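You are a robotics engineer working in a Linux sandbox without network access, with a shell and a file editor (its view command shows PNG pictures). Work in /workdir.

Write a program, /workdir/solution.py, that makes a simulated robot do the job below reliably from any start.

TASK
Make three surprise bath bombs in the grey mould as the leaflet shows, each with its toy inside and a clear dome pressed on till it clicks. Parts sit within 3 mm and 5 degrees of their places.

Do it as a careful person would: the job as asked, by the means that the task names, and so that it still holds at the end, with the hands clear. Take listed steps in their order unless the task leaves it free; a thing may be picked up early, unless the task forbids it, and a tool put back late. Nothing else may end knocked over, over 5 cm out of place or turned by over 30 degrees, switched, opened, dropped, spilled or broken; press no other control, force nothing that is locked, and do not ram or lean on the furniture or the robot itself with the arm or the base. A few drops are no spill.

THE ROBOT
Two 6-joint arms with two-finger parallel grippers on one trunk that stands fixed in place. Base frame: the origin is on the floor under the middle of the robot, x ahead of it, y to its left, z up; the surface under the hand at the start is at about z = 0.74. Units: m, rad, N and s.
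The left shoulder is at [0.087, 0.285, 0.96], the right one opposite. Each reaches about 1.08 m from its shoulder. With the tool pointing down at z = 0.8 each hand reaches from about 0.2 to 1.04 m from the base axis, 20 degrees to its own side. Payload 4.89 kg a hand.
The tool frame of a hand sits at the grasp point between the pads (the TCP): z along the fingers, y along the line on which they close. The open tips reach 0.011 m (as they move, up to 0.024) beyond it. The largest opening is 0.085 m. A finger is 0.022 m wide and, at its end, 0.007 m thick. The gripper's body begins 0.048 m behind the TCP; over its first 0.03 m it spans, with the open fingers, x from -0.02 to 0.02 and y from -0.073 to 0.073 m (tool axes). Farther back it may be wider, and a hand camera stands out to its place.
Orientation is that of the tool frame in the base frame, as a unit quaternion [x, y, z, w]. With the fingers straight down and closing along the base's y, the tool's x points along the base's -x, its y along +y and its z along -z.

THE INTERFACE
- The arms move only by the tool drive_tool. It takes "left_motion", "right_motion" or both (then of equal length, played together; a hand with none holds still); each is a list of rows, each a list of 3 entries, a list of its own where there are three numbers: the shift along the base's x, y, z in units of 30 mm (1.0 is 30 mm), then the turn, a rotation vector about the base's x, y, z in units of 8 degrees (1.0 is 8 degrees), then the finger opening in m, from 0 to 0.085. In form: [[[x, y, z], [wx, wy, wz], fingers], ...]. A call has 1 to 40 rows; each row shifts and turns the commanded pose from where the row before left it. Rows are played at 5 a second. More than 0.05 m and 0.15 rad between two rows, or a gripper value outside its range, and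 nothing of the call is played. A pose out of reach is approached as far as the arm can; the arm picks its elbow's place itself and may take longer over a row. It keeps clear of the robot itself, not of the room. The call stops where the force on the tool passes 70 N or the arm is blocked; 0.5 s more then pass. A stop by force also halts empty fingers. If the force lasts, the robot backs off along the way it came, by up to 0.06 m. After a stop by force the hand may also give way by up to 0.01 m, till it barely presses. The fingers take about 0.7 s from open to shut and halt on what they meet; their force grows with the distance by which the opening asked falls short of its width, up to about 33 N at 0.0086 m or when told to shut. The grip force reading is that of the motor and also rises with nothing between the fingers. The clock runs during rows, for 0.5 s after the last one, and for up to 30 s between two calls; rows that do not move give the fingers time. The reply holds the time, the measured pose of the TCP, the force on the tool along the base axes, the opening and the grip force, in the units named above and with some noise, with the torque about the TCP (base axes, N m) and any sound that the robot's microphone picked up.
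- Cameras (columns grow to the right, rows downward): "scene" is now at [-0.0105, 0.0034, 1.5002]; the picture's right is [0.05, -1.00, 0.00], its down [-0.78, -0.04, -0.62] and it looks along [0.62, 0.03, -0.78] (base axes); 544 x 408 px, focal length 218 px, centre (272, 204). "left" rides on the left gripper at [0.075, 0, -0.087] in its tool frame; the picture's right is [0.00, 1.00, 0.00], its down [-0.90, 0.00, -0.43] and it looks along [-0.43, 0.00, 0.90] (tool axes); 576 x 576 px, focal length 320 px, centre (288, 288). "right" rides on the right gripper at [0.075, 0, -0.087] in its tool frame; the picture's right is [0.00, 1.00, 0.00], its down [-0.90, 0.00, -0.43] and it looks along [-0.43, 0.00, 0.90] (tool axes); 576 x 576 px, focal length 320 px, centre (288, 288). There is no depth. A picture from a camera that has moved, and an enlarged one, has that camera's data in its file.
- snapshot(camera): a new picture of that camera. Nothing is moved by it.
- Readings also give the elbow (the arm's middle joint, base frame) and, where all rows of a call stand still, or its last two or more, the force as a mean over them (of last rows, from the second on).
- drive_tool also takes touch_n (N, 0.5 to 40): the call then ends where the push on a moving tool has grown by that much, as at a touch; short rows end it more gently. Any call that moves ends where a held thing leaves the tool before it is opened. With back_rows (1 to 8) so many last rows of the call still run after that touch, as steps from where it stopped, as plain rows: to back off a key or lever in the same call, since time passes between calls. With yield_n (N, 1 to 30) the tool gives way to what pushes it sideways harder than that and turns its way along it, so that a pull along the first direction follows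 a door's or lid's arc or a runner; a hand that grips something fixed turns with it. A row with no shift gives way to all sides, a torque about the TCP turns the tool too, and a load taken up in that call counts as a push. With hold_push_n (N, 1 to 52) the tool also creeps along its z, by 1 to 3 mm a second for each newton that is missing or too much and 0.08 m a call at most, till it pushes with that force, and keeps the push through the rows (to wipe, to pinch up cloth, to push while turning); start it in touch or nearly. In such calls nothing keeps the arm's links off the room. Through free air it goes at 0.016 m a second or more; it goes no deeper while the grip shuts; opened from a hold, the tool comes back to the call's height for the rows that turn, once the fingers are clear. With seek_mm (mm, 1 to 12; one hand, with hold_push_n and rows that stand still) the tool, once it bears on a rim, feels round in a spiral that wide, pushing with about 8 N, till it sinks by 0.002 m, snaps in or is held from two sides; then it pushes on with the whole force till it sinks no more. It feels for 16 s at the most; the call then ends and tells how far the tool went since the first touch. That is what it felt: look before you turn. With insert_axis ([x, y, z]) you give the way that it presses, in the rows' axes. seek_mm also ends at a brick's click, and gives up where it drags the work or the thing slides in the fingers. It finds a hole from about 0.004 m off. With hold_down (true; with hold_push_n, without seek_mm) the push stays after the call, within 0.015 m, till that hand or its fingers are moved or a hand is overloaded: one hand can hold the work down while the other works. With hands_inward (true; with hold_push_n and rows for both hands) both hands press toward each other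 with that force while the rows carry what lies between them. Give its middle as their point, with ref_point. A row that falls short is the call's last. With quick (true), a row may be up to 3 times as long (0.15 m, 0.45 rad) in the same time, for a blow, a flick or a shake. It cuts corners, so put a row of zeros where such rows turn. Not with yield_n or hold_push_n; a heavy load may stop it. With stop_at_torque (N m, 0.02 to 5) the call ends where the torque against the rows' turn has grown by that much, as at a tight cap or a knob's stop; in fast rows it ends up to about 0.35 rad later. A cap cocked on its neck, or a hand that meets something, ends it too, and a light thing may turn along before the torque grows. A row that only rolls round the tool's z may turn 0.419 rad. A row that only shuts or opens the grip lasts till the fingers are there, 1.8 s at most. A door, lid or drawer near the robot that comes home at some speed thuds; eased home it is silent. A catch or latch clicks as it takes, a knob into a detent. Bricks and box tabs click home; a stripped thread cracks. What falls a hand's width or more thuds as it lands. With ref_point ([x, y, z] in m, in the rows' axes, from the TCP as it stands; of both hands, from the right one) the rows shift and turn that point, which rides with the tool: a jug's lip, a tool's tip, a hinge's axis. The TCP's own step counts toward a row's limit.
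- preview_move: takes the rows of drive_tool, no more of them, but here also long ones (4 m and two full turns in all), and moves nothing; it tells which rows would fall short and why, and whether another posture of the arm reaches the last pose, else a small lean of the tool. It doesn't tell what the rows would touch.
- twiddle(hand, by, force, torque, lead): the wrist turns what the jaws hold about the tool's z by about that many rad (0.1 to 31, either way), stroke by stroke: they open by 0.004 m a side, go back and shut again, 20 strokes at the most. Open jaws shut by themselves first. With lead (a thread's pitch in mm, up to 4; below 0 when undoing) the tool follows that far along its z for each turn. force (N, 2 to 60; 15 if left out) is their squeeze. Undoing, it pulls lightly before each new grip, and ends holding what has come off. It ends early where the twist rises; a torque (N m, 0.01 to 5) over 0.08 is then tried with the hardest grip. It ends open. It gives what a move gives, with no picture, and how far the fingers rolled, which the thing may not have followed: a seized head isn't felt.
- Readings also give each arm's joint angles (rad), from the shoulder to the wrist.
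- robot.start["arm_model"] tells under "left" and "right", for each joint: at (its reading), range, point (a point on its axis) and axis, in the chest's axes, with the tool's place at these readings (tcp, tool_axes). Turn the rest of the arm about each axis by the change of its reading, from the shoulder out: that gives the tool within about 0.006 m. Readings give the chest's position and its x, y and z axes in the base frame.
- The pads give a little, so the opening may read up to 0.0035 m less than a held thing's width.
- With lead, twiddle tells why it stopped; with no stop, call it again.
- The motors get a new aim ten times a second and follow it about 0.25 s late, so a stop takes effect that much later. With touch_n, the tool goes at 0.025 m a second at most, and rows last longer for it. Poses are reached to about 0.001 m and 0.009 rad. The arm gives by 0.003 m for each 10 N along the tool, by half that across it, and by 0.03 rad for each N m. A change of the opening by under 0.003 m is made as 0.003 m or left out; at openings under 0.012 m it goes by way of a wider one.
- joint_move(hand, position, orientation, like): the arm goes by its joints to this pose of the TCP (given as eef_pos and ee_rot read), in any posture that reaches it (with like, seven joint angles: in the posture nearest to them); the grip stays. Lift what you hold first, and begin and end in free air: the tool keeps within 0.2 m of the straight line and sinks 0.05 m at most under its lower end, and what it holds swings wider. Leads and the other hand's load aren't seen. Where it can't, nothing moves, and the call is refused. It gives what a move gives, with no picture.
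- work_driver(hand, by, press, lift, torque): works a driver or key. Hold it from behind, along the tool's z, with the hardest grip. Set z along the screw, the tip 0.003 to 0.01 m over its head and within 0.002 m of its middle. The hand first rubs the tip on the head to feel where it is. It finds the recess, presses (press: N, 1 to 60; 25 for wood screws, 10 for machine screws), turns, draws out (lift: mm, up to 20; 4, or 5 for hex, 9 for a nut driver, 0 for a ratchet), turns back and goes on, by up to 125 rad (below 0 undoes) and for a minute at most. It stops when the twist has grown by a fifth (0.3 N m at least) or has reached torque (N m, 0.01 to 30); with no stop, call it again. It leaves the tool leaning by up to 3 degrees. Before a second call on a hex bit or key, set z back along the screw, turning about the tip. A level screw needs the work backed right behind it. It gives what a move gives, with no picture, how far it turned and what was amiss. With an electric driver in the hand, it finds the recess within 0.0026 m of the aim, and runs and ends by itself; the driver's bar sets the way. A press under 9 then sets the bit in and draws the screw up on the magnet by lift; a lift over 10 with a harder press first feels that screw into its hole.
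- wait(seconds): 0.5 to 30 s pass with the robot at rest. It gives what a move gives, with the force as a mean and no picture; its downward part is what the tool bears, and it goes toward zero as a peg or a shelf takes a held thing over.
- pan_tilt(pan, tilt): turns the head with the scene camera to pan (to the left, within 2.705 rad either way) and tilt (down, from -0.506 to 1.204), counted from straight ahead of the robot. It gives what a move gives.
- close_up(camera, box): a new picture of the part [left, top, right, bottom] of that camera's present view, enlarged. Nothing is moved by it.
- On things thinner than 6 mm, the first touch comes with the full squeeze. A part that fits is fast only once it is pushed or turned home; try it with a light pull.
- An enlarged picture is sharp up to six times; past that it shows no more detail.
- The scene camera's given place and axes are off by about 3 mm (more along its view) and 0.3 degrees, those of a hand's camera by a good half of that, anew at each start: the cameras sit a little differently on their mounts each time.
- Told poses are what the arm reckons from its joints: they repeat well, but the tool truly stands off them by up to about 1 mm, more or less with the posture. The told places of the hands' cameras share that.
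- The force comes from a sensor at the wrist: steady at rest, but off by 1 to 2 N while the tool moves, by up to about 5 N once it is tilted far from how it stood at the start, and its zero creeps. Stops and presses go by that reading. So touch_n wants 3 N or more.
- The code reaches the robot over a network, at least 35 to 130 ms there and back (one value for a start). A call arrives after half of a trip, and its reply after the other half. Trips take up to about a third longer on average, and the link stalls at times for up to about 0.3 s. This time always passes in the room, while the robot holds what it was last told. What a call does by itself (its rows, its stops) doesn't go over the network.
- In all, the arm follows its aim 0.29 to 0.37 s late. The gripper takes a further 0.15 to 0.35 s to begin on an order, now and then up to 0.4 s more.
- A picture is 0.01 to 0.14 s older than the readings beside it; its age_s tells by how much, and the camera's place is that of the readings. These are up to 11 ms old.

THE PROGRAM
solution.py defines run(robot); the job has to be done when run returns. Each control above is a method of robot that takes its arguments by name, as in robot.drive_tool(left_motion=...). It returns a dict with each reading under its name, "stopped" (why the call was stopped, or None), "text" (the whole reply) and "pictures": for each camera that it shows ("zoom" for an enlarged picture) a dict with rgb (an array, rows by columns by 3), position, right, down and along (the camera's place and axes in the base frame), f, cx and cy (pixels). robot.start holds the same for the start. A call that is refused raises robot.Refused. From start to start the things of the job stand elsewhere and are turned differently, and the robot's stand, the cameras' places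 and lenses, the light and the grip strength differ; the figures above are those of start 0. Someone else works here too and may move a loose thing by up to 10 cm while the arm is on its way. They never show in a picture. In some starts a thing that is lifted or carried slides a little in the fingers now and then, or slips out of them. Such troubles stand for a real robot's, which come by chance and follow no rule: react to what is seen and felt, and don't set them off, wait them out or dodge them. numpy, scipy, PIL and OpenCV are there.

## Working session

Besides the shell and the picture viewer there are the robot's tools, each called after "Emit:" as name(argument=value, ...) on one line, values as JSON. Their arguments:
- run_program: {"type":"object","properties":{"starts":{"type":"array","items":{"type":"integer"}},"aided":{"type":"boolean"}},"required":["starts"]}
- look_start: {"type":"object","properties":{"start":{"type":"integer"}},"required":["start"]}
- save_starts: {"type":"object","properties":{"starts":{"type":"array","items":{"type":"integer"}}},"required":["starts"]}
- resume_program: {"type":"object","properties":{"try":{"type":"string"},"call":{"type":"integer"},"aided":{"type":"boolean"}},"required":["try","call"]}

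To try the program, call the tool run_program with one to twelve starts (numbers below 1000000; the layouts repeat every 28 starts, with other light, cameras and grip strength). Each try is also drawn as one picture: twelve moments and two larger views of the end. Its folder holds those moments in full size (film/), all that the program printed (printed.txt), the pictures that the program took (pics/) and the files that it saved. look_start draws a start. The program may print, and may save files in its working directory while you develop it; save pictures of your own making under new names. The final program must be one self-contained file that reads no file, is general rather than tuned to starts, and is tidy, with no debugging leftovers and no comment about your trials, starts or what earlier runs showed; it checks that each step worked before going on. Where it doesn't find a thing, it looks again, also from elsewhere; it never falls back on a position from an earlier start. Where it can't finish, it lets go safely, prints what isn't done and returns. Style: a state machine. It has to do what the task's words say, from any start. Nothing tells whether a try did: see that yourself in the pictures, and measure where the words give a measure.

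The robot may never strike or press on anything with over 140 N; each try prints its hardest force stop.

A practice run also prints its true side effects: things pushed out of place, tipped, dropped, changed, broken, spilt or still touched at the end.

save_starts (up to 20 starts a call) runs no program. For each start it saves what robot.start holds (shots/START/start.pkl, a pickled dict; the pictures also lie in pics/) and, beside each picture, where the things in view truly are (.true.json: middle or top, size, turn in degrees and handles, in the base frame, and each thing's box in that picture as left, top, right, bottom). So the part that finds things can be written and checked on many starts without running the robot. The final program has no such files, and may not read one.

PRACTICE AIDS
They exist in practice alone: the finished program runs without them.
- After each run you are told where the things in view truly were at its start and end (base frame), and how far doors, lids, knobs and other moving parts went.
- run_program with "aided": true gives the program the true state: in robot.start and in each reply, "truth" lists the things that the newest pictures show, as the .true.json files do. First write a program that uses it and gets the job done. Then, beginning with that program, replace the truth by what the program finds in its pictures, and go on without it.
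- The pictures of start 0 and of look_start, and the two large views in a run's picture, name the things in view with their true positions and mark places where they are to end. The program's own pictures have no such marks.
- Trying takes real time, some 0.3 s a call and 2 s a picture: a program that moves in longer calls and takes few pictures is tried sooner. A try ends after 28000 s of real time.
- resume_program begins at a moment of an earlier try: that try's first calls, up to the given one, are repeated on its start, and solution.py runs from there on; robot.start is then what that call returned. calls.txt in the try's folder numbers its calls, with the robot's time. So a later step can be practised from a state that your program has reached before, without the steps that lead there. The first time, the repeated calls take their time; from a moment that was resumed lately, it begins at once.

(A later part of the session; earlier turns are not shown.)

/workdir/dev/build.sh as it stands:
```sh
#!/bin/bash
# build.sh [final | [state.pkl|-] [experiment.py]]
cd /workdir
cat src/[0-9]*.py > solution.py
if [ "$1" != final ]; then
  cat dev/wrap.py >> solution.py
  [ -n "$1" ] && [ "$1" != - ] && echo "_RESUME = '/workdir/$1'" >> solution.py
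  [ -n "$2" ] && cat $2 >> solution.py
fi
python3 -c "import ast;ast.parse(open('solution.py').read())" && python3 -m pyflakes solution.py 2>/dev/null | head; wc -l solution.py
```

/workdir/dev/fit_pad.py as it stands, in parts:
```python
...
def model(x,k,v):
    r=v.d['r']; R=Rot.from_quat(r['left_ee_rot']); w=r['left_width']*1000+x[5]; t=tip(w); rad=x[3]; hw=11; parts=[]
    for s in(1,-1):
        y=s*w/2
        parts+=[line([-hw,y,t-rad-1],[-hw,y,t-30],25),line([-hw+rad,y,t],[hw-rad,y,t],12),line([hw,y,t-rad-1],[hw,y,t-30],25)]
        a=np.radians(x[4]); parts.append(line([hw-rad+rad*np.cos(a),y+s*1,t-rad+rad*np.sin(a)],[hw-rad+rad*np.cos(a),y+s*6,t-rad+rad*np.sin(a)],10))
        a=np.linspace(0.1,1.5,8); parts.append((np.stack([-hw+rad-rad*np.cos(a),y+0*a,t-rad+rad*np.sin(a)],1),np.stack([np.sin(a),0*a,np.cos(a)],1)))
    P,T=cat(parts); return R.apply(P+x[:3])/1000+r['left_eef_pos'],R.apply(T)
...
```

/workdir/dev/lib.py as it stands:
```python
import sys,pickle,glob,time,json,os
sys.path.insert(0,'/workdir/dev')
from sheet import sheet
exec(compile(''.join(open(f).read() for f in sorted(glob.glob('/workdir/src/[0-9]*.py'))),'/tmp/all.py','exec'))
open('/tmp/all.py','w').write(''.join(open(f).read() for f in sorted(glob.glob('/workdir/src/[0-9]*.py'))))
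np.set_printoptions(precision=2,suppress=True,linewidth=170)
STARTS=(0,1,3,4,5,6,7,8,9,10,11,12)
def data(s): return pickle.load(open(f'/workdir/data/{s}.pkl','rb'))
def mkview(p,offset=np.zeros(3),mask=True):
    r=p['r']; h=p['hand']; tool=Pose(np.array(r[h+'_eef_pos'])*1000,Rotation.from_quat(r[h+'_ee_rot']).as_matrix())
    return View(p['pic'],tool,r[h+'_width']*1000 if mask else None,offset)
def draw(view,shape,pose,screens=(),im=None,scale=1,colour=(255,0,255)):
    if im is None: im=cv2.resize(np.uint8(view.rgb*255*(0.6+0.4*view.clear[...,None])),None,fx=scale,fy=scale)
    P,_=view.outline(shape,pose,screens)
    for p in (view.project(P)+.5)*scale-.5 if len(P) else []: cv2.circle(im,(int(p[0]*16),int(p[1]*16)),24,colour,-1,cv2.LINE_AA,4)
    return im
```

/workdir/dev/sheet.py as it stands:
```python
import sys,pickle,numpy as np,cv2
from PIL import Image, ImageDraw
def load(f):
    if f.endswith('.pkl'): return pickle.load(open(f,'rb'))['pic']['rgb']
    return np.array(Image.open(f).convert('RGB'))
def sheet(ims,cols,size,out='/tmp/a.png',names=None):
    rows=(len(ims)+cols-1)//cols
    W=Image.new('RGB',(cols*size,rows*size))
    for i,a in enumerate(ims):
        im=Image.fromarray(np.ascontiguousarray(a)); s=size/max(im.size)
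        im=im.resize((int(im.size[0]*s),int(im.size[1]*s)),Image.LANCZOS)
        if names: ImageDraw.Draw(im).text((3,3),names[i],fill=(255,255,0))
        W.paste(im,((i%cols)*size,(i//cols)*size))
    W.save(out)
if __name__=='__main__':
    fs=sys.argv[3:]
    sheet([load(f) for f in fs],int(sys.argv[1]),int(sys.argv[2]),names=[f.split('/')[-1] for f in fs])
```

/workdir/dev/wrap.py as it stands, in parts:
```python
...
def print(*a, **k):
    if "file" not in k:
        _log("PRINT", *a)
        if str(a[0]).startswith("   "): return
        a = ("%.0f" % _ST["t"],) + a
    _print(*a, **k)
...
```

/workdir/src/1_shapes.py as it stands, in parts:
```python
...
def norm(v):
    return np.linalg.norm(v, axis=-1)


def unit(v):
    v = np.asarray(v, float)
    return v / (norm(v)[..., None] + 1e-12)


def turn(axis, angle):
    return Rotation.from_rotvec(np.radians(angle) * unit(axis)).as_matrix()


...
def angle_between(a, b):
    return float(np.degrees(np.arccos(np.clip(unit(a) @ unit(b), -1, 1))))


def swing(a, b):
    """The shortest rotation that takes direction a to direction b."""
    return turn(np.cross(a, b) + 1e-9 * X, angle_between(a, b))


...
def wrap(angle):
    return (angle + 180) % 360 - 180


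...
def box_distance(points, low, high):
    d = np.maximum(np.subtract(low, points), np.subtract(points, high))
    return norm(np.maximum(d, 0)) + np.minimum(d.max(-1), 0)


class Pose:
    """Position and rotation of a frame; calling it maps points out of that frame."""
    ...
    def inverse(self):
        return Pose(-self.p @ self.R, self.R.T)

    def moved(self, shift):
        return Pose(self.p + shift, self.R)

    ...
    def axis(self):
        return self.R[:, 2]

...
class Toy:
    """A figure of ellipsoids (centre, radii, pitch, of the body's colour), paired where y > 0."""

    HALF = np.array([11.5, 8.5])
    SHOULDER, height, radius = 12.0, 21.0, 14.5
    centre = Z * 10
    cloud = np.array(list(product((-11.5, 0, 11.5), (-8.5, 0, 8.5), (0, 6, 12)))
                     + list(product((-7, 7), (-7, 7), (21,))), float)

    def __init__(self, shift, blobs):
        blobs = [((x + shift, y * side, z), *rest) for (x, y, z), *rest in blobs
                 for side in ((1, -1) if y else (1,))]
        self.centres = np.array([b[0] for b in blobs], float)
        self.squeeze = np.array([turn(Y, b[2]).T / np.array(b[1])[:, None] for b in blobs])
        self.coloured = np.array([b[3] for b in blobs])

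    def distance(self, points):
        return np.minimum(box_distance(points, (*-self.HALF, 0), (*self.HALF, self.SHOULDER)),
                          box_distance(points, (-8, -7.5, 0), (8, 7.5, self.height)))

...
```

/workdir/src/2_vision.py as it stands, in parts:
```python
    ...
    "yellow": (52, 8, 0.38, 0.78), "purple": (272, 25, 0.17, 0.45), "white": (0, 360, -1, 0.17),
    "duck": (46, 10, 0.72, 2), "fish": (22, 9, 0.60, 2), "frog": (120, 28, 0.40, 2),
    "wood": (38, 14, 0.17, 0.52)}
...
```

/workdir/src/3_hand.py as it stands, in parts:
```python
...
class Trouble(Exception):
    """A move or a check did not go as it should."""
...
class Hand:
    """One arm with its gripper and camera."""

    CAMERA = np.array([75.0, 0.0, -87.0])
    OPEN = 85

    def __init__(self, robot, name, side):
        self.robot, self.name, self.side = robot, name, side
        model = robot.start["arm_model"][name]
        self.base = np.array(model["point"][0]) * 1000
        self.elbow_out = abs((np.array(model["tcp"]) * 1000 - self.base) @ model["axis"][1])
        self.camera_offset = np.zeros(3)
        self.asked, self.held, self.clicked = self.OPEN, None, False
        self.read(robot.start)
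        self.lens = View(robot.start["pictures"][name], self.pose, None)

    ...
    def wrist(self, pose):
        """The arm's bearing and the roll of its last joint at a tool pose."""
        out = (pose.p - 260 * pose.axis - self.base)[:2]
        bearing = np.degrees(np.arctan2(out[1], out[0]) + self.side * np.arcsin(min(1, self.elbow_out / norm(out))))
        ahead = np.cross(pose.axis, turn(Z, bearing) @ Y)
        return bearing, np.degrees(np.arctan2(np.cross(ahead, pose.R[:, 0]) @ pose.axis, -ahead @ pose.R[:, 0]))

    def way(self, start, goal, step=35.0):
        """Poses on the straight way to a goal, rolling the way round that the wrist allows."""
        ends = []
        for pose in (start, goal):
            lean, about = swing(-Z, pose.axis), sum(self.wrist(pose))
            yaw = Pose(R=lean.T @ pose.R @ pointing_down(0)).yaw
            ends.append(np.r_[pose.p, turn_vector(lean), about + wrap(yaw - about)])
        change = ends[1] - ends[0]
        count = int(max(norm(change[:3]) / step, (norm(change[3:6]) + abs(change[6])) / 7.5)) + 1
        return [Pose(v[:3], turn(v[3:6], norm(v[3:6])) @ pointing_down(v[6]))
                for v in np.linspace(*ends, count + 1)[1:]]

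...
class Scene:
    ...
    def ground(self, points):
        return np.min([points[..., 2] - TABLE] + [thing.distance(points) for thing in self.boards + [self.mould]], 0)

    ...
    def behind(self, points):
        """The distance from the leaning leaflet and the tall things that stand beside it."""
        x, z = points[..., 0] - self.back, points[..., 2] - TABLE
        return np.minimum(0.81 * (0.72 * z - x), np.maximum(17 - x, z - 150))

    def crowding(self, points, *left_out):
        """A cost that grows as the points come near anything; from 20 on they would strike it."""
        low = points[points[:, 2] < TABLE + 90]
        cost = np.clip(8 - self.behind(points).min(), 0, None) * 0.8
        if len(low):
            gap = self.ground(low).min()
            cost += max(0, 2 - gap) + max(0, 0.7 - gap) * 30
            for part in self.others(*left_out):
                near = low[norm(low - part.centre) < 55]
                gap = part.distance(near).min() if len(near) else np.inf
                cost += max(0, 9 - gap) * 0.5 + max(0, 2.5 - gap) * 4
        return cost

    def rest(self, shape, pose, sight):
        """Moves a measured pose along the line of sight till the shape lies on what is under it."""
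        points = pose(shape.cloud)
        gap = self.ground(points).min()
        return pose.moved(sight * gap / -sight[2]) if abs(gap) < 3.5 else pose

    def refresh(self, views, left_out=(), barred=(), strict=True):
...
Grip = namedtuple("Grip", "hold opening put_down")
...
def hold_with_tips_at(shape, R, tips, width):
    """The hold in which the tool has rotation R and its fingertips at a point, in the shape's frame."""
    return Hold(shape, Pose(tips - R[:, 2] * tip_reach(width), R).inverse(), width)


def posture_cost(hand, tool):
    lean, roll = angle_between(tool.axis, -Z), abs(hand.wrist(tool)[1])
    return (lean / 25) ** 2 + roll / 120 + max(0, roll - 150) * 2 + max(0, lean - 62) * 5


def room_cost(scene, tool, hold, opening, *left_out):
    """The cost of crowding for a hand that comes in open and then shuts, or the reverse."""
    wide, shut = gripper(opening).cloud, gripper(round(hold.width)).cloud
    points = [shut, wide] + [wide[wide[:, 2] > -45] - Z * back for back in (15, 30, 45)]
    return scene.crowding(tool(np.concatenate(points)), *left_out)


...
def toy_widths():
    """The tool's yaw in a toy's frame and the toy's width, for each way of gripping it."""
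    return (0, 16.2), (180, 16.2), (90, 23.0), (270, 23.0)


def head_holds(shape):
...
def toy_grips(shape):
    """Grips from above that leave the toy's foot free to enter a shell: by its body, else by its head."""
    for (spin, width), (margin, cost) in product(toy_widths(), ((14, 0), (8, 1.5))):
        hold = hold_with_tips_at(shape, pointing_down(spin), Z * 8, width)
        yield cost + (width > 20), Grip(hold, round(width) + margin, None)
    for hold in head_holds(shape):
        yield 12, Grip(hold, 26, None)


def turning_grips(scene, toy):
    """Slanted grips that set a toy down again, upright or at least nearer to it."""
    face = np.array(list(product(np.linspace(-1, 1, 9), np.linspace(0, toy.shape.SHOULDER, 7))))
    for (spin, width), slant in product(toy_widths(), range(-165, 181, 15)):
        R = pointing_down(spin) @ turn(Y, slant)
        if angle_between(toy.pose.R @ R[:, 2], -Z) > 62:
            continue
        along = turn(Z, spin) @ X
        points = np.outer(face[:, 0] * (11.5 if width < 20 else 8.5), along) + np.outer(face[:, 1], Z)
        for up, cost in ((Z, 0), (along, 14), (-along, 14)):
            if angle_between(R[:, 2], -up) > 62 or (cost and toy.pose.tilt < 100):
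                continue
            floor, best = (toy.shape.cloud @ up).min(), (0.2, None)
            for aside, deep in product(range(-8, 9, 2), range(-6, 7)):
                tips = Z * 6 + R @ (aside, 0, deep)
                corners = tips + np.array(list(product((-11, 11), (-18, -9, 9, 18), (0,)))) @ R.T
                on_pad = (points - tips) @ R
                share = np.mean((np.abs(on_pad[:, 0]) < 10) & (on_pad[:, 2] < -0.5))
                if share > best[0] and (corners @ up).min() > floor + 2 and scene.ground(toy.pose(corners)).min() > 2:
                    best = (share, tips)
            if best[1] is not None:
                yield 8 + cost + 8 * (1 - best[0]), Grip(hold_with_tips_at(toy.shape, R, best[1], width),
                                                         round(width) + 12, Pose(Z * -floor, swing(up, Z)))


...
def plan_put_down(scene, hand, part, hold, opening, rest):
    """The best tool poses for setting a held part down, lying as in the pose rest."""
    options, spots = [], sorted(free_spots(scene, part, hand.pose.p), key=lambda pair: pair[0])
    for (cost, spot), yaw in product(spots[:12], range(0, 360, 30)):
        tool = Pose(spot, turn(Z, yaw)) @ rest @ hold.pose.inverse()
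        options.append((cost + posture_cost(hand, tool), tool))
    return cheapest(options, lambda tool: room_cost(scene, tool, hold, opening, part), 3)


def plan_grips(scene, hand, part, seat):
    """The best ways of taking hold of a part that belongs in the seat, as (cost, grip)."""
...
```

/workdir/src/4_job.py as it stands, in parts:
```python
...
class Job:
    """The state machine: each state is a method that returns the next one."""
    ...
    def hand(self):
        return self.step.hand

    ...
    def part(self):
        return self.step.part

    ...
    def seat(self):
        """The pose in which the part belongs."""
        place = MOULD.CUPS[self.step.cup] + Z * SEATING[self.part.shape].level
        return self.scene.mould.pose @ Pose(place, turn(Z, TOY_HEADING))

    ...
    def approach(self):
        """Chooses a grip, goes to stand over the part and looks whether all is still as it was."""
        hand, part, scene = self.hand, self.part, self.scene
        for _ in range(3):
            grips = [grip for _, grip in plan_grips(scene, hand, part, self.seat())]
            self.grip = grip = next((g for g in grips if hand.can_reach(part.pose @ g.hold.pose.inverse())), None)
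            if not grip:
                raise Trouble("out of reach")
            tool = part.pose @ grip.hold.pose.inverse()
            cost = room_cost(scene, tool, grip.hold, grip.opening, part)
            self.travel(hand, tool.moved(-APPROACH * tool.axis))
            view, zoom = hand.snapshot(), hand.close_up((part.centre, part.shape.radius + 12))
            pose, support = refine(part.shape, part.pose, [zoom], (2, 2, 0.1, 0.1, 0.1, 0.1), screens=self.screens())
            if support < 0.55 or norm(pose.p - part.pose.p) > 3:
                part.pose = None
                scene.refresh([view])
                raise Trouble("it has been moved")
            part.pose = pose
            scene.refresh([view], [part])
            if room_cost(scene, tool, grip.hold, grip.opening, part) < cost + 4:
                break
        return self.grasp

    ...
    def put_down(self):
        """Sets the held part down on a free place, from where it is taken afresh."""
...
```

```bash
cd /workdir; cat > /tmp/e.py <<'EOF'
import sys; sys.path.insert(0,'dev'); from sub import sub
sub('2_vision.py',('''"duck": (46, 10, 0.72, 2), "fish": (22, 9, 0.60, 2)''','''"duck": (50, 14, 0.72, 2), "fish": (24, 11, 0.60, 2)'''))
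sub('3_hand.py',
('''        self.base = np.array(model["point"][0]) * 1000
        self.elbow_out = abs((np.array(model["tcp"]) * 1000 - self.base) @ model["axis"][1])
''','''        self.base = np.add(model["point"][0], robot.start["chest position"]) * 1000
        self.elbow_out = abs(np.subtract(model["tcp"], model["point"][0]) @ model["axis"][1]) * 1000
'''),
("(pose.p - 260 * pose.axis - self.base)[:2]","(pose.p - self.WRIST * pose.axis - self.base)[:2]"),
("    OPEN = 85\n","    OPEN, WRIST, REACH = 85, 242, 820\n"),
('''    def way(self, start''','''    def spare_reach(self, pose):
        """By how much the upper arm and forearm could still stretch at a tool pose."""
        ahead = unit(np.cross(pose.axis, turn(Z, self.wrist(pose)[0]) @ Y))
        span = norm(pose.p - self.WRIST * pose.axis - 100 * ahead - self.base)
        return self.REACH - np.sqrt(max(0, span ** 2 - self.elbow_out ** 2))

    def way(self, start'''),
('''    return (lean / 25) ** 2 + roll / 120 + max(0, roll - 150) * 2 + max(0, lean - 62) * 5
''','''    limits = max(0, roll - 150) * 2 + max(0, lean - 62) * 5 + max(0, 35 - hand.spare_reach(tool)) * 2
    return (lean / 25) ** 2 + roll / 120 + limits
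'''),
('''        cost = np.clip(8 - self.behind(points).min(), 0, None) * 0.8
''','''        gap = self.behind(points).min()
        cost = max(0, 8 - gap) * 0.8 + max(0, -gap) * 2
'''),
('''        points = pose(shape.cloud)
        gap = self.ground(points).min()
        return pose.moved(sight * gap / -sight[2]) if abs(gap) < 3.5 else pose
''','''        gap = self.ground(pose(shape.cloud)).min()
        lies_flat = pose.tilt < 3 or isinstance(shape, Toy)
        return pose.moved(sight * gap / -sight[2]) if lies_flat and abs(gap) < 3.5 else pose
'''),
('''    """Slanted grips that set a toy down again, upright or at least nearer to it."""''',
'''    """Slanted grips that set a toy down again: upright, nearer to it, or as it lies but with more room."""'''),
('''        for up, cost in ((Z, 0), (along, 14), (-along, 14)):
            if angle_between(R[:, 2], -up) > 62 or (cost and toy.pose.tilt < 100):
                continue
''','''        ups = [(Z, 0)] + [(along, 14), (-along, 14)] * (toy.pose.tilt > 100)
        for up, cost in ups + [(toy.pose.R[2], 26)] * (toy.pose.tilt > 45):
            if angle_between(R[:, 2], -up) > 62:
                continue
'''),
('''        tool = Pose(spot, turn(Z, yaw)) @ rest @ hold.pose.inverse()
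        options.append((cost + posture_cost(hand, tool), tool))
''','''        lying = Pose(spot, turn(Z, yaw)) @ rest
        tool = lying @ hold.pose.inverse()
        options.append((cost + 6 * lying.axis[0] + posture_cost(hand, tool), tool))
'''),
('''    """The best tool poses for setting a held part down, lying as in the pose rest."""''',
'''    """The best tool poses for setting a held part down as in the pose rest, its top toward the robot if it lies."""'''),
)
EOF
python3 /tmp/e.py; cat > dev/plan.py <<'EOF'
# offline: load a state, set a part's pose from the log and list the grips
from lib import *
import lib
class U(pickle.Unpickler):
    def persistent_load(s, n): return None if n == "robot" else getattr(lib,n)
def load(path):
    job=U(open('/workdir/'+path,'rb')).load()[0]
    for h in (job.left,job.right): h.base[2]=960
    return job
def show(job,step):
    job.step=step; t0=time.time(); part=step.part
    G=plan_grips(job.scene,step.hand,part,job.seat())
    for c,g in G:
        t=part.pose@g.hold.pose.inverse()
        print('  cost %.1f'%c,t.p.round(),'axis',t.axis,'roll %.0f spare %.0f'%(step.hand.wrist(t)[1],step.hand.spare_reach(t)),'w',g.hold.width,g.opening,'room %.1f'%room_cost(job.scene,t,g.hold,g.opening,part),'down tilt %.0f'%g.put_down.tilt if g.put_down else '')
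    print('  %.1f s'%(time.time()-t0)); return G
if __name__=='__main__':
    job=load('runs/024_start6/state_225.pkl'); print(job.steps[5].part.pose.R); show(job,job.steps[5])
    job=load('runs/024_start2/state_98.pkl'); s=job.steps[3]; s.part.pose=Pose((615,-321.6,751.5),turn(Z,-177)@turn(Y,-90)); show(job,s)
EOF
cd dev; python3 plan.py
```

```text
[[-0.17 -0.07  0.98]
 [ 0.8   0.57  0.18]
 [-0.57  0.82 -0.04]]
  cost 97.7 [ 719. -270.  773.] axis [ 0.75 -0.28 -0.6 ] roll 27 spare 363 w 23.0 35 room 49.2 down tilt 92
  cost 104.1 [ 723. -268.  774.] axis [ 0.55 -0.4  -0.73] roll 18 spare 331 w 23.0 35 room 59.0 down tilt 92
  cost 105.3 [ 719. -270.  773.] axis [ 0.75 -0.28 -0.6 ] roll -153 spare 363 w 23.0 35 room 49.2 down tilt 92
  cost 106.2 [ 728. -267.  774.] axis [ 0.32 -0.5  -0.8 ] roll 7 spare 280 w 23.0 35 room 63.6 down tilt 92
  0.3 s
  cost 39.4 [ 618. -321.  770.] axis [ 0.26  0.01 -0.97] roll 7 spare 430 w 16.2 28 room 2.4 down tilt 90
  cost 52.4 [ 615. -322.  769.] axis [ 0.5   0.03 -0.87] roll 7 spare 482 w 16.2 28 room 12.9 down tilt 90
  cost 87.1 [ 613. -322.  769.] axis [ 0.5   0.03 -0.87] roll -172 spare 484 w 16.2 28 room 1.3 down tilt 90
  cost 92.5 [ 611. -322.  767.] axis [ 0.71  0.04 -0.71] roll -173 spare 511 w 16.2 28 room 2.1 down tilt 90
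  0.3 s
```

```bash
cd /workdir; cat > /tmp/e.py <<'EOF'
import sys; sys.path.insert(0,'dev'); from sub import sub
sub('1_shapes.py',('''    """A figure of ellipsoids (centre, radii, pitch, of the body's colour), paired where y > 0."""

    HALF = np.array([11.5, 8.5])
    SHOULDER, height, radius = 12.0, 21.0, 14.5
    centre = Z * 10
    cloud = np.array(list(product((-11.5, 0, 11.5), (-8.5, 0, 8.5), (0, 6, 12)))
                     + list(product((-7, 7), (-7, 7), (21,))), float)
''','''    """A figure of ellipsoids (centre, radii, pitch, of the body's colour), paired where y > 0.

    It rests and is gripped like an eight-sided prism that tapers above its shoulder.
    """

    HALF = np.array([11.5, 8.5])
    SHOULDER, height, radius = 14.0, 21.0, 14.5
    centre = Z * 10
    cloud = np.array([(sx * x * scale, sy * y * scale, z) for z, scale in ((0, 1), (7, 1), (14, 1), (21, 0.6))
                      for x, y in ((11.5, 3.5), (4.8, 8.5)) for sx in (1, -1) for sy in (1, -1)])
'''),
("box_distance(points, (-8, -7.5, 0), (8, 7.5, self.height))","box_distance(points, (-8, -6, 0), (8, 6, self.height))"))
sub('3_hand.py',('''    return (0, 16.2), (180, 16.2), (90, 23.0), (270, 23.0)
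''','''    return [(spin + half_turn, width) for spin, width in ((0, 16.2), (36.4, 18.8), (90, 23.0), (143.6, 18.8))
            for half_turn in (0, 180)]
'''),
("        yield cost + (width > 20), Grip","        yield cost + 2 * (width > 17), Grip"),
("face = np.array(list(product(np.linspace(-1, 1, 9), np.linspace(0, toy.shape.SHOULDER, 7))))","face = np.array(list(product(np.linspace(-7, 7, 8), np.linspace(0, toy.shape.SHOULDER, 8))))"),
("np.outer(face[:, 0] * (11.5 if width < 20 else 8.5), along) + np.outer(face[:, 1], Z)","face @ [along, Z]"),
("tips = Z * 6 + R @","tips = Z * 7 + R @"),
)
EOF
python3 /tmp/e.py; cd dev; python3 plan.py
```

```text
[[-0.17 -0.07  0.98]
 [ 0.8   0.57  0.18]
 [-0.57  0.82 -0.04]]
  cost 51.5 [ 724. -290.  776.] axis [ 0.63  0.34 -0.7 ] roll 2 spare 394 w 18.8 31 room 5.1 down tilt 92
  cost 53.9 [ 729. -289.  777.] axis [ 0.41  0.36 -0.84] roll 9 spare 357 w 18.8 31 room 11.5 down tilt 92
  cost 92.9 [ 731. -289.  776.] axis [ 0.17  0.34 -0.92] roll 14 spare 300 w 18.8 31 room 52.9 down tilt 92
  cost 107.9 [ 724. -290.  776.] axis [ 0.63  0.34 -0.7 ] roll -178 spare 394 w 18.8 31 room 5.1 down tilt 92
  0.4 s
  cost 37.5 [ 617. -321.  769.] axis [ 0.26  0.01 -0.97] roll 7 spare 431 w 16.2 28 room 1.6 down tilt 90
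  cost 55.7 [ 614. -322.  769.] axis [ 0.5   0.03 -0.87] roll 7 spare 483 w 16.2 28 room 17.0 down tilt 90
  cost 70.8 [ 620. -305.  774.] axis [ 0.29 -0.56 -0.78] roll -1 spare 384 w 18.8 31 room 25.7 down tilt 90
  cost 77.3 [ 622. -338.  774.] axis [ 0.23  0.59 -0.78] roll 20 spare 428 w 18.8 31 room 32.0 down tilt 90
  0.4 s
```

```bash
cd /workdir; cat > /tmp/e.py <<'EOF'
import sys; sys.path.insert(0,'dev'); from sub import sub
sub('4_job.py',('''            cost = room_cost(scene, tool, grip.hold, grip.opening, part)
''','''            cost = room_cost(scene, tool, grip.hold, grip.opening, part)
            if cost > 45:
                raise Trouble("no room for the hand")
'''))
sub('dev/wrap.py',("    return job\n","    for h in (job.left, job.right): h.base[2] = 960\n    return job\n"))
EOF
python3 /tmp/e.py
cat > dev/one.py <<'EOF'
_next = Job.next_step
def _one(self):
    if _ST.setdefault("seated", len(self.scene.seated)) < len(self.scene.seated): return None
    return _next(self)
Job.next_step = _one
_load0 = _load
def _load(path, spy):
    import glob
    here = np.array(spy.start["right_eef_pos"] + spy.start["left_eef_pos"]) * 1000
    def dist(p):
        j = _load0(p, spy); return norm(np.r_[j.right.pose.p, j.left.pose.p] - here) + abs(_ST["t"] - spy.start["time_s"])
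    return _load0(min(path.split("+"), key=dist), spy)
EOF
dev/build.sh "runs/024_start6/state_217.pkl+/workdir/runs/024_start2/state_98.pkl+/workdir/runs/024_start0/state_98.pkl+/workdir/runs/024_start4/state_284.pkl" dev/one.py
```

```text
1637 solution.py
```

Emit:
resume_program(try="024_start6", call=217, aided=true)

```text
start 6: the program ran to its end; ended at 644 s after 100 calls; force stops 0; side effects: none; picture: runs/025_start6/film.png
truly, at the start (base frame, m): three cup mould middle [0.64, 0.09, 0.749], turned -90.0 degrees; lower shell middle [0.531, 0.304, 0.761], turned 117.0 degrees; tiny toy duck middle [0.645, -0.055, 0.752], turned 90.0 degrees; upper shell middle [0.665, 0.385, 0.759], turned -90.0 degrees; lower shell middle [0.511, 0.486, 0.758], turned 70.0 degrees; tiny toy fish middle [0.561, -0.097, 0.758], turned 4.0 degrees; upper shell middle [0.676, 0.256, 0.759], turned -173.0 degrees; lower shell middle [0.525, 0.217, 0.754], turned 143.0 degrees; tiny toy frog middle [0.738, -0.28, 0.749], turned 102.0 degrees; upper shell middle [0.612, 0.451, 0.759], turned -106.0 degrees; mould dome middle [0.67, -0.152, 0.773], turned 55.0 degrees; mould dome middle [0.542, -0.157, 0.773], turned 179.0 degrees; mould dome middle [0.65, -0.299, 0.773], turned -89.0 degrees; shell board middle [0.62, 0.385, 0.744], turned -90.0 degrees; kitchen scale tare button middle [0.767, 0.49, 0.759], slid to -0.0 (shut 0.0, open 0.002); toy and dome board middle [0.609, -0.212, 0.744], turned -89.0 degrees
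truly, at the end (base frame, m): three cup mould middle [0.64, 0.09, 0.749], turned -90.0 degrees; lower shell middle [0.645, 0.169, 0.761], turned 103.0 degrees; tiny toy duck middle [0.646, 0.17, 0.77], turned -119.0 degrees; upper shell middle [0.665, 0.385, 0.759], turned -90.0 degrees; lower shell middle [0.645, 0.09, 0.761], turned 19.0 degrees; tiny toy fish middle [0.646, 0.089, 0.77], turned -120.0 degrees; upper shell middle [0.676, 0.256, 0.759], turned -173.0 degrees; lower shell middle [0.646, 0.01, 0.761], turned 135.0 degrees; tiny toy frog middle [0.646, 0.01, 0.77], turned -120.0 degrees; upper shell middle [0.612, 0.451, 0.759], turned -106.0 degrees; mould dome middle [0.67, -0.152, 0.773], turned 55.0 degrees; mould dome middle [0.542, -0.157, 0.773], turned 179.0 degrees; leaflet middle [0.832, 0.09, 0.873], turned -90.0 degrees; toy and dome board middle [0.609, -0.212, 0.744], turned -89.0 degrees; shell board middle [0.62, 0.385, 0.744], turned -90.0 degrees; strip and cover board middle [0.67, -0.172, 0.558], turned -90.0 degrees
truly, parts that move: kitchen scale tare button slides from 0 (shut) to 2 (open) mm: -0 at the start, -0 to -0 on the way, -0 at the end
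512 frog: the grip missed
real 113 s
```

Emit:
resume_program(try="024_start0", call=98, aided=true)

```text
start 0: the program ran to its end; ended at 359 s after 80 calls; force stops 0; side effects: none; picture: runs/026_start0/film.png
truly, at the start (base frame, m): three cup mould middle [0.651, -0.006, 0.749], turned -86.0 degrees; lower shell middle [0.542, 0.122, 0.754], turned -133.0 degrees; tiny toy duck middle [0.626, -0.146, 0.752], turned -80.0 degrees; upper shell middle [0.681, 0.301, 0.759], turned -163.0 degrees; lower shell middle [0.564, 0.36, 0.761], turned -87.0 degrees; tiny toy fish middle [0.717, -0.272, 0.758], turned -16.0 degrees; upper shell middle [0.645, 0.227, 0.759], turned 24.0 degrees; lower shell middle [0.567, 0.2, 0.761], turned 35.0 degrees; tiny toy frog middle [0.647, -0.382, 0.758], turned -95.0 degrees; upper shell middle [0.689, 0.373, 0.759], turned 169.0 degrees; mould dome middle [0.539, -0.143, 0.769], turned -153.0 degrees; mould dome middle [0.551, -0.294, 0.773], turned -121.0 degrees; mould dome middle [0.701, -0.407, 0.773], turned -7.0 degrees; toy and dome board middle [0.62, -0.305, 0.744], turned -90.0 degrees; shell board middle [0.613, 0.277, 0.744], turned -87.0 degrees; measuring jug middle [0.815, -0.425, 0.812], turned -90.0 degrees
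truly, at the end (base frame, m): three cup mould middle [0.651, -0.006, 0.749], turned -86.0 degrees; lower shell middle [0.653, 0.075, 0.761], turned -115.0 degrees; tiny toy duck middle [0.652, 0.075, 0.77], turned -116.0 degrees; upper shell middle [0.681, 0.301, 0.759], turned -163.0 degrees; lower shell middle [0.656, -0.005, 0.761], turned -128.0 degrees; upper shell middle [0.645, 0.227, 0.759], turned 24.0 degrees; lower shell middle [0.662, -0.085, 0.761], turned 21.0 degrees; upper shell middle [0.689, 0.373, 0.759], turned 169.0 degrees; leaflet middle [0.832, -0.01, 0.873], turned -90.0 degrees; shell board middle [0.613, 0.277, 0.744], turned -87.0 degrees; kitchen scale tare button middle [0.767, 0.39, 0.759], slid to -0.0 (shut 0.0, open 0.002); kitchen scale middle [0.853, 0.445, 0.749], turned -90.0 degrees
truly, parts that move: kitchen scale tare button slides from 0 (shut) to 2 (open) mm: -0 at the start, -0 to -0 on the way, -0 at the end
real 87 s
```

Emit:
resume_program(try="024_start2", call=98, aided=true)

```text
start 2: the program ran to its end; ended at 372 s after 94 calls; force stops 0; side effects: none; picture: runs/027_start2/film.png
truly, at the start (base frame, m): three cup mould middle [0.543, -0.018, 0.749], turned -84.0 degrees; lower shell middle [0.476, 0.187, 0.761], turned -90.0 degrees; tiny toy duck middle [0.625, -0.321, 0.752], turned 3.0 degrees; upper shell middle [0.578, 0.29, 0.759], turned 122.0 degrees; lower shell middle [0.534, 0.373, 0.761], turned 38.0 degrees; tiny toy fish middle [0.482, -0.379, 0.758], turned -118.0 degrees; upper shell middle [0.561, 0.184, 0.759], turned -172.0 degrees; lower shell middle [0.495, 0.294, 0.761], turned -76.0 degrees; tiny toy frog middle [0.464, -0.208, 0.758],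 turned -81.0 degrees; upper shell middle [0.426, 0.128, 0.752], turned -42.0 degrees; mould dome middle [0.526, -0.207, 0.773], turned 95.0 degrees; mould dome middle [0.466, -0.305, 0.773], turned 165.0 degrees; mould dome middle [0.554, -0.406, 0.773], turned -86.0 degrees; kitchen scale tare button middle [0.667, 0.39, 0.759], slid to -0.0 (shut 0.0, open 0.002); kitchen scale middle [0.753, 0.445, 0.749], turned -90.0 degrees; leaflet middle [0.732, -0.01, 0.873], turned -90.0 degrees
truly, at the end (base frame, m): three cup mould middle [0.543, -0.018, 0.749], turned -84.0 degrees; lower shell middle [0.54, 0.062, 0.761], turned -98.0 degrees; tiny toy duck middle [0.541, 0.062, 0.77], turned -114.0 degrees; upper shell middle [0.578, 0.29, 0.759], turned 122.0 degrees; lower shell middle [0.548, -0.017, 0.761], turned 1.0 degrees; upper shell middle [0.561, 0.184, 0.759], turned -172.0 degrees; lower shell middle [0.556, -0.096, 0.761], turned -116.0 degrees; upper shell middle [0.426, 0.128, 0.752], turned -42.0 degrees; leaflet middle [0.732, -0.01, 0.873], turned -90.0 degrees; shell board middle [0.498, 0.286, 0.744], turned -90.0 degrees; kitchen scale tare button middle [0.667, 0.39, 0.759], slid to -0.0 (shut 0.0, open 0.002); mould lid middle [0.932, 0.039, 0.774], turned to -0.0 degrees (shut 0.0, open 172.0); bath bomb mould middle [0.942, 0.03, 0.752], turned -40.0 degrees; kitchen scale middle [0.753, 0.445, 0.749], turned -90.0 degrees; toy and dome board middle [0.508, -0.321, 0.744], turned -86.0 degrees
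truly, parts that move: kitchen scale tare button slides from 0 (shut) to 2 (open) mm: -0 at the start, -0 to -0 on the way, -0 at the end; mould lid turns from 0 (shut) to 172 (open) degrees: -0 at the start, -0 to -0 on the way, -0 at the end
real 114 s
```

```bash
cd /workdir; for r in 025_start6 026_start0 027_start2; do echo == $r; grep -v "Mould\|Round\|drive\|APPROACH\|AIM\|goal\|CHECK" runs/$r/log.txt | cut -c1-150; done
```

```text
== 025_start6
 442 #217 LOCATE frog w 84.7
 451 #221    fit f001 Toy [ 728.  -281.8  751. ] t92.0 y65.3 s0.96 err [0.4 0.1 1.7] true t92 y102.0
 458 #225    fit f002 Toy [ 728.4 -281.7  750.2] t92.0 y65.3 s0.89 err [0.8 0.2 0.8] true t92 y102.0
 458 #225 GRASP frog w 84.7
 458 #225    tool [ 726.1 -289.5  771.9] lean 46 roll 2 open 31 width 19 room 13.4 turning
 470 #230 PUT_DOWN frog w 19.0
 486 #236 LOCATE frog w 30.9
 498 #241    fit f003 Toy [ 539.2 -249.7  758. ] t91.9 y-179.1 s0.96 err [ 0.2 -0.1  0.7] true t92 y-144.0
 502 #245    fit f004 Toy [ 539.  -249.9  757.7] t91.9 y-179.1 s0.99 err [-0.  -0.3  0.3] true t92 y-144.0
 502 #245 GRASP frog w 85.3
 502 #245    tool [ 542.2 -240.6  780.3] lean 19 roll -67 open 31 width 19 room 0.0 turning
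 512 #249 PRINT frog: the grip missed
 512 #249 RECOVER frog w 16.0
 516 #251 LOCATE frog w 28.6
 525 #256    fit f005 Toy [ 542.8 -247.5  756.9] t92.5 y-144.3 s0.96 err [0.8 0.  0.4] true t92 y-145.0
 530 #260    fit f006 Toy [ 542.8 -247.4  756.6] t92.5 y-144.3 s0.96 err [0.7 0.2 0.2] true t92 y-145.0
 530 #260 GRASP frog w 85.3
 530 #260    tool [ 539.5 -242.6  774.3] lean 3 roll -61 open 35 width 23 room 0.0 turning
 542 #265 PUT_DOWN frog w 22.8
 556 #271 LOCATE frog w 34.7
 565 #276    fit f007 Toy [ 539.3 -262.6  756.5] t92.4 y-89.9 s0.95 err [ 0.9 -0.5  0.1] true t92 y-90.0
 570 #280    fit f008 Toy [ 538.4 -262.5  756.6] t92.4 y-89.9 s1.00 err [-0.  -0.5  0.2] true t92 y-90.0
 570 #280 GRASP frog w 85.3
 570 #280    tool [ 513.6 -262.3  776.9] lean 32 roll -4 open 35 width 23 room 0.0 turning
 581 #285 PUT_DOWN frog w 23.1
 596 #291 LOCATE frog w 35.7
 606 #296    fit f009 Toy [ 538.7 -301.6  748. ] t0.1 y-150.6 s0.96 err [ 0.7 -0.6  0.5] true t0 y-151.0
 609 #300    fit f010 Toy [ 538.9 -301.5  747.5] t0.0 y-150.6 s0.97 err [ 0.9 -0.5 -0. ] true t0 y-151.0
 609 #300 GRASP frog w 85.3
 609 #300    tool [ 538.9 -301.5  779.7] lean 0 roll 31 open 30 width 16 room 0.0 
 628 #308    fit f012 Toy [660.5  36.3 814.4] t1.2 y-120.2 s0.98 err [-0.7  0.3  0.9] true t1 y-120.0
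 628 #308    fit f013 Toy [660.7  36.8 813.7] t1.0 y-120.2 s0.98 err [-0.4  0.7  0.2] true t1 y-120.0
 628 #308 SET_IN frog w 16.0
 644 #317    fit f016 Toy [645.6  10.  759.6] t0.1 y-119.9 s0.99 err [-0.4 -0.   0.1] true t0 y-120.0
 644 #317 PRINT    off [-0.3 -0.3  0.1] 0.2 0.1 0.99
== 026_start0
 198 #99 LOCATE duck w 85.1
 207 #103    fit f001 Toy [ 628.6 -154.2  756.8] t123.2 y100.0 s0.98 err [ 1.1  0.5 -0.9] true t123 y-80.0
 215 #107    fit f002 Toy [ 628.1 -155.   757.3] t123.2 y100.0 s1.00 err [ 0.6 -0.4 -0.5] true t123 y-80.0
 215 #107 GRASP duck w 85.1
 215 #107    tool [ 626.2 -143.6  770.8] lean 18 roll 79 open 28 width 16 room 0.0 turning
 228 #112 PUT_DOWN duck w 16.3
 241 #118 LOCATE duck w 28.5
 253 #123    fit f003 Toy [ 618.7 -203.2  758.7] t90.4 y148.8 s0.99 err [ 1.7  0.2 -0.4] true t90 y-31.0
 257 #127    fit f004 Toy [ 618.5 -203.   759.1] t90.4 y148.8 s0.95 err [1.5 0.4 0. ] true t90 y-31.0
 257 #127 GRASP duck w 84.7
 257 #127    tool [ 595.2 -189.2  776. ] lean 45 roll -45 open 28 width 16 room 0.3 turning
 269 #132 PUT_DOWN duck w 16.3
 285 #138 LOCATE duck w 28.1
 295 #143    fit f005 Toy [ 618.7 -208.4  747.3] t0.0 y-121.1 s0.99 err [ 1.7 -0.4 -0.2] true t0 y-121.0
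 300 #147    fit f006 Toy [ 618.2 -208.8  747.5] t0.0 y-121.1 s0.97 err [ 1.2 -0.8 -0. ] true t0 y-121.0
 300 #147 GRASP duck w 85.1
 300 #147    tool [ 618.2 -208.7  779.7] lean 0 roll 51 open 30 width 16 room 0.0 
 319 #155    fit f008 Toy [665.8 100.8 813.1] t1.0 y-116.5 s0.97 err [ 0.6 -0.2 -0.4] true t1 y-116.0
 319 #155    fit f009 Toy [665.6 100.6 813.5] t0.7 y-116.5 s0.97 err [ 0.5 -0.5 -0. ] true t1 y-116.0
 319 #155 SET_IN duck w 15.9
 335 #164    fit f012 Toy [651.7  71.9 759.6] t0.4 y-122.8 s0.93 err [ 0.8 -1.1  0.1] true t0 y-122.0
 335 #164 PRINT    off [-0.7 -2.2  0. ] 6.4 0.4 0.93
 335 #164 ADJUST duck w 85.1
 359 #178    fit f014 Toy [652.5  74.6 759.5] t0.2 y-117.0 s0.94 err [ 0.5 -0.4  0. ] true t0 y-116.0
 359 #178 PRINT    off [0.3 0.5 0. ] 0.6 0.2 0.94
== 027_start2
 194 #99 LOCATE duck w 85.1
 202 #103    fit f001 Toy [ 615.9 -321.6  751.7] t89.8 y-177.2 s0.99 err [ 1.4 -0.  -0.3] true t90 y3.0
 207 #107    fit f002 Toy [ 615.7 -321.6  751.5] t89.8 y-177.2 s1.00 err [ 1.1 -0.1 -0.5] true t90 y3.0
 207 #107 GRASP duck w 85.1
 207 #107    tool [ 617.9 -321.5  769.1] lean 15 roll 7 open 28 width 16 room 1.9 turning
 219 #112 PUT_DOWN duck w 16.5
 234 #118 LOCATE duck w 28.4
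 244 #123    fit f003 Toy [ 557.7 -302.   758.8] t90.0 y-59.8 s1.00 err [ 1.4  0.1 -0.2] true t90 y121.0
 248 #127    fit f004 Toy [ 557.5 -301.9  759. ] t90.0 y-59.8 s0.99 err [1.2 0.2 0. ] true t90 y121.0
 248 #127 GRASP duck w 85.1
 248 #127    tool [ 545.3 -281.4  776.1] lean 30 roll -71 open 28 width 16 room 0.0 turning
 260 #132 PUT_DOWN duck w 16.5
 276 #138 LOCATE duck w 28.4
 287 #143    fit f005 Toy [ 578.1 -321.5  747.1] t0.6 y90.2 s0.99 err [ 1.1  0.6 -0.4] true t0 y90.0
 290 #147    fit f006 Toy [ 577.5 -321.6  747.5] t0.0 y90.2 s0.99 err [0.5 0.4 0. ] true t0 y90.0
 290 #147 GRASP duck w 85.1
 290 #147    tool [ 577.5 -321.6  779.4] lean 0 roll 4 open 37 width 23 room 0.0 
 309 #155    fit f008 Toy [515.4  75.6 813.8] t0.8 y-113.9 s1.00 err [1.2 0.5 1.3] true t0 y-114.0
 309 #155    fit f009 Toy [514.5  75.8 812.6] t0.2 y-114.5 s1.00 err [0.5 0.8 0.1] true t0 y-114.0
 309 #155 SET_IN duck w 23.1
 325 #164    fit f012 Toy [544.3  62.9 759.5] t0.9 y-113.0 s1.00 err [2.2 0.7 0. ] true t0 y-112.0
 325 #164 PRINT    off [ 1.8 -0.6  0. ] 0.8 0.9 1.0
 325 #164 ADJUST duck w 85.1
 349 #178    fit f014 Toy [543.3  60.8 759.5] t0.1 y-114.1 s0.99 err [ 0.2 -0.2  0. ] true t0 y-114.0
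 349 #178 PRINT    off [ 2.1 -1.3  0. ] 0.3 0.1 0.99
 349 #178 ADJUST duck w 85.1
 372 #192    fit f016 Toy [542.1  61.2 759.6] t0.1 y-114.2 s0.99 err [ 1.1 -0.9  0.1] true t0 y-114.0
 372 #192 PRINT    off [ 1.  -0.8  0.1] 0.4 0.1 0.99
```

```bash
cd /workdir; cat > /tmp/e.py <<'EOF'
import sys; sys.path.insert(0,'dev'); from sub import sub
sub('3_hand.py',('''    """The tool's yaw in a toy's frame and the toy's width, for each way of gripping it."""
    return [(spin + half_turn, width) for spin, width in ((0, 16.2), (36.4, 18.8), (90, 23.0), (143.6, 18.8))
            for half_turn in (0, 180)]
''','''    """For each way of gripping a toy: the tool's yaw in its frame, its width, and a cost for being less sure."""
    return [(spin + half_turn, width, cost) for half_turn in (0, 180)
            for spin, width, cost in ((0, 16.2, 0), (36.4, 18.8, 8), (90, 23.0, 1.5), (143.6, 18.8, 8))]
'''),
("for (spin, width), (margin, cost) in product(toy_widths(), ((14, 0), (8, 1.5))):","for (spin, width, risk), (margin, cost) in product(toy_widths(), ((14, 0), (8, 1.5))):"),
("yield cost + 2 * (width > 17), Grip","yield risk + cost, Grip"),
("for (spin, width), slant in product(toy_widths()","for (spin, width, risk), slant in product(toy_widths()"),
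("yield 8 + cost + 8 * (1 - best[0]), Grip(hold_with_tips_at(toy.shape, R, best[1], width),\n                                                         round(width) + 12, Pose(Z * -floor, swing(up, Z)))",
 "hold = hold_with_tips_at(toy.shape, R, best[1], width)\n                yield 16 - 8 * best[0] + risk + cost, Grip(hold, round(width) + 12, Pose(Z * -floor, swing(up, Z)))"),
)
EOF
python3 /tmp/e.py; dev/build.sh
```

```text
1624 solution.py
```

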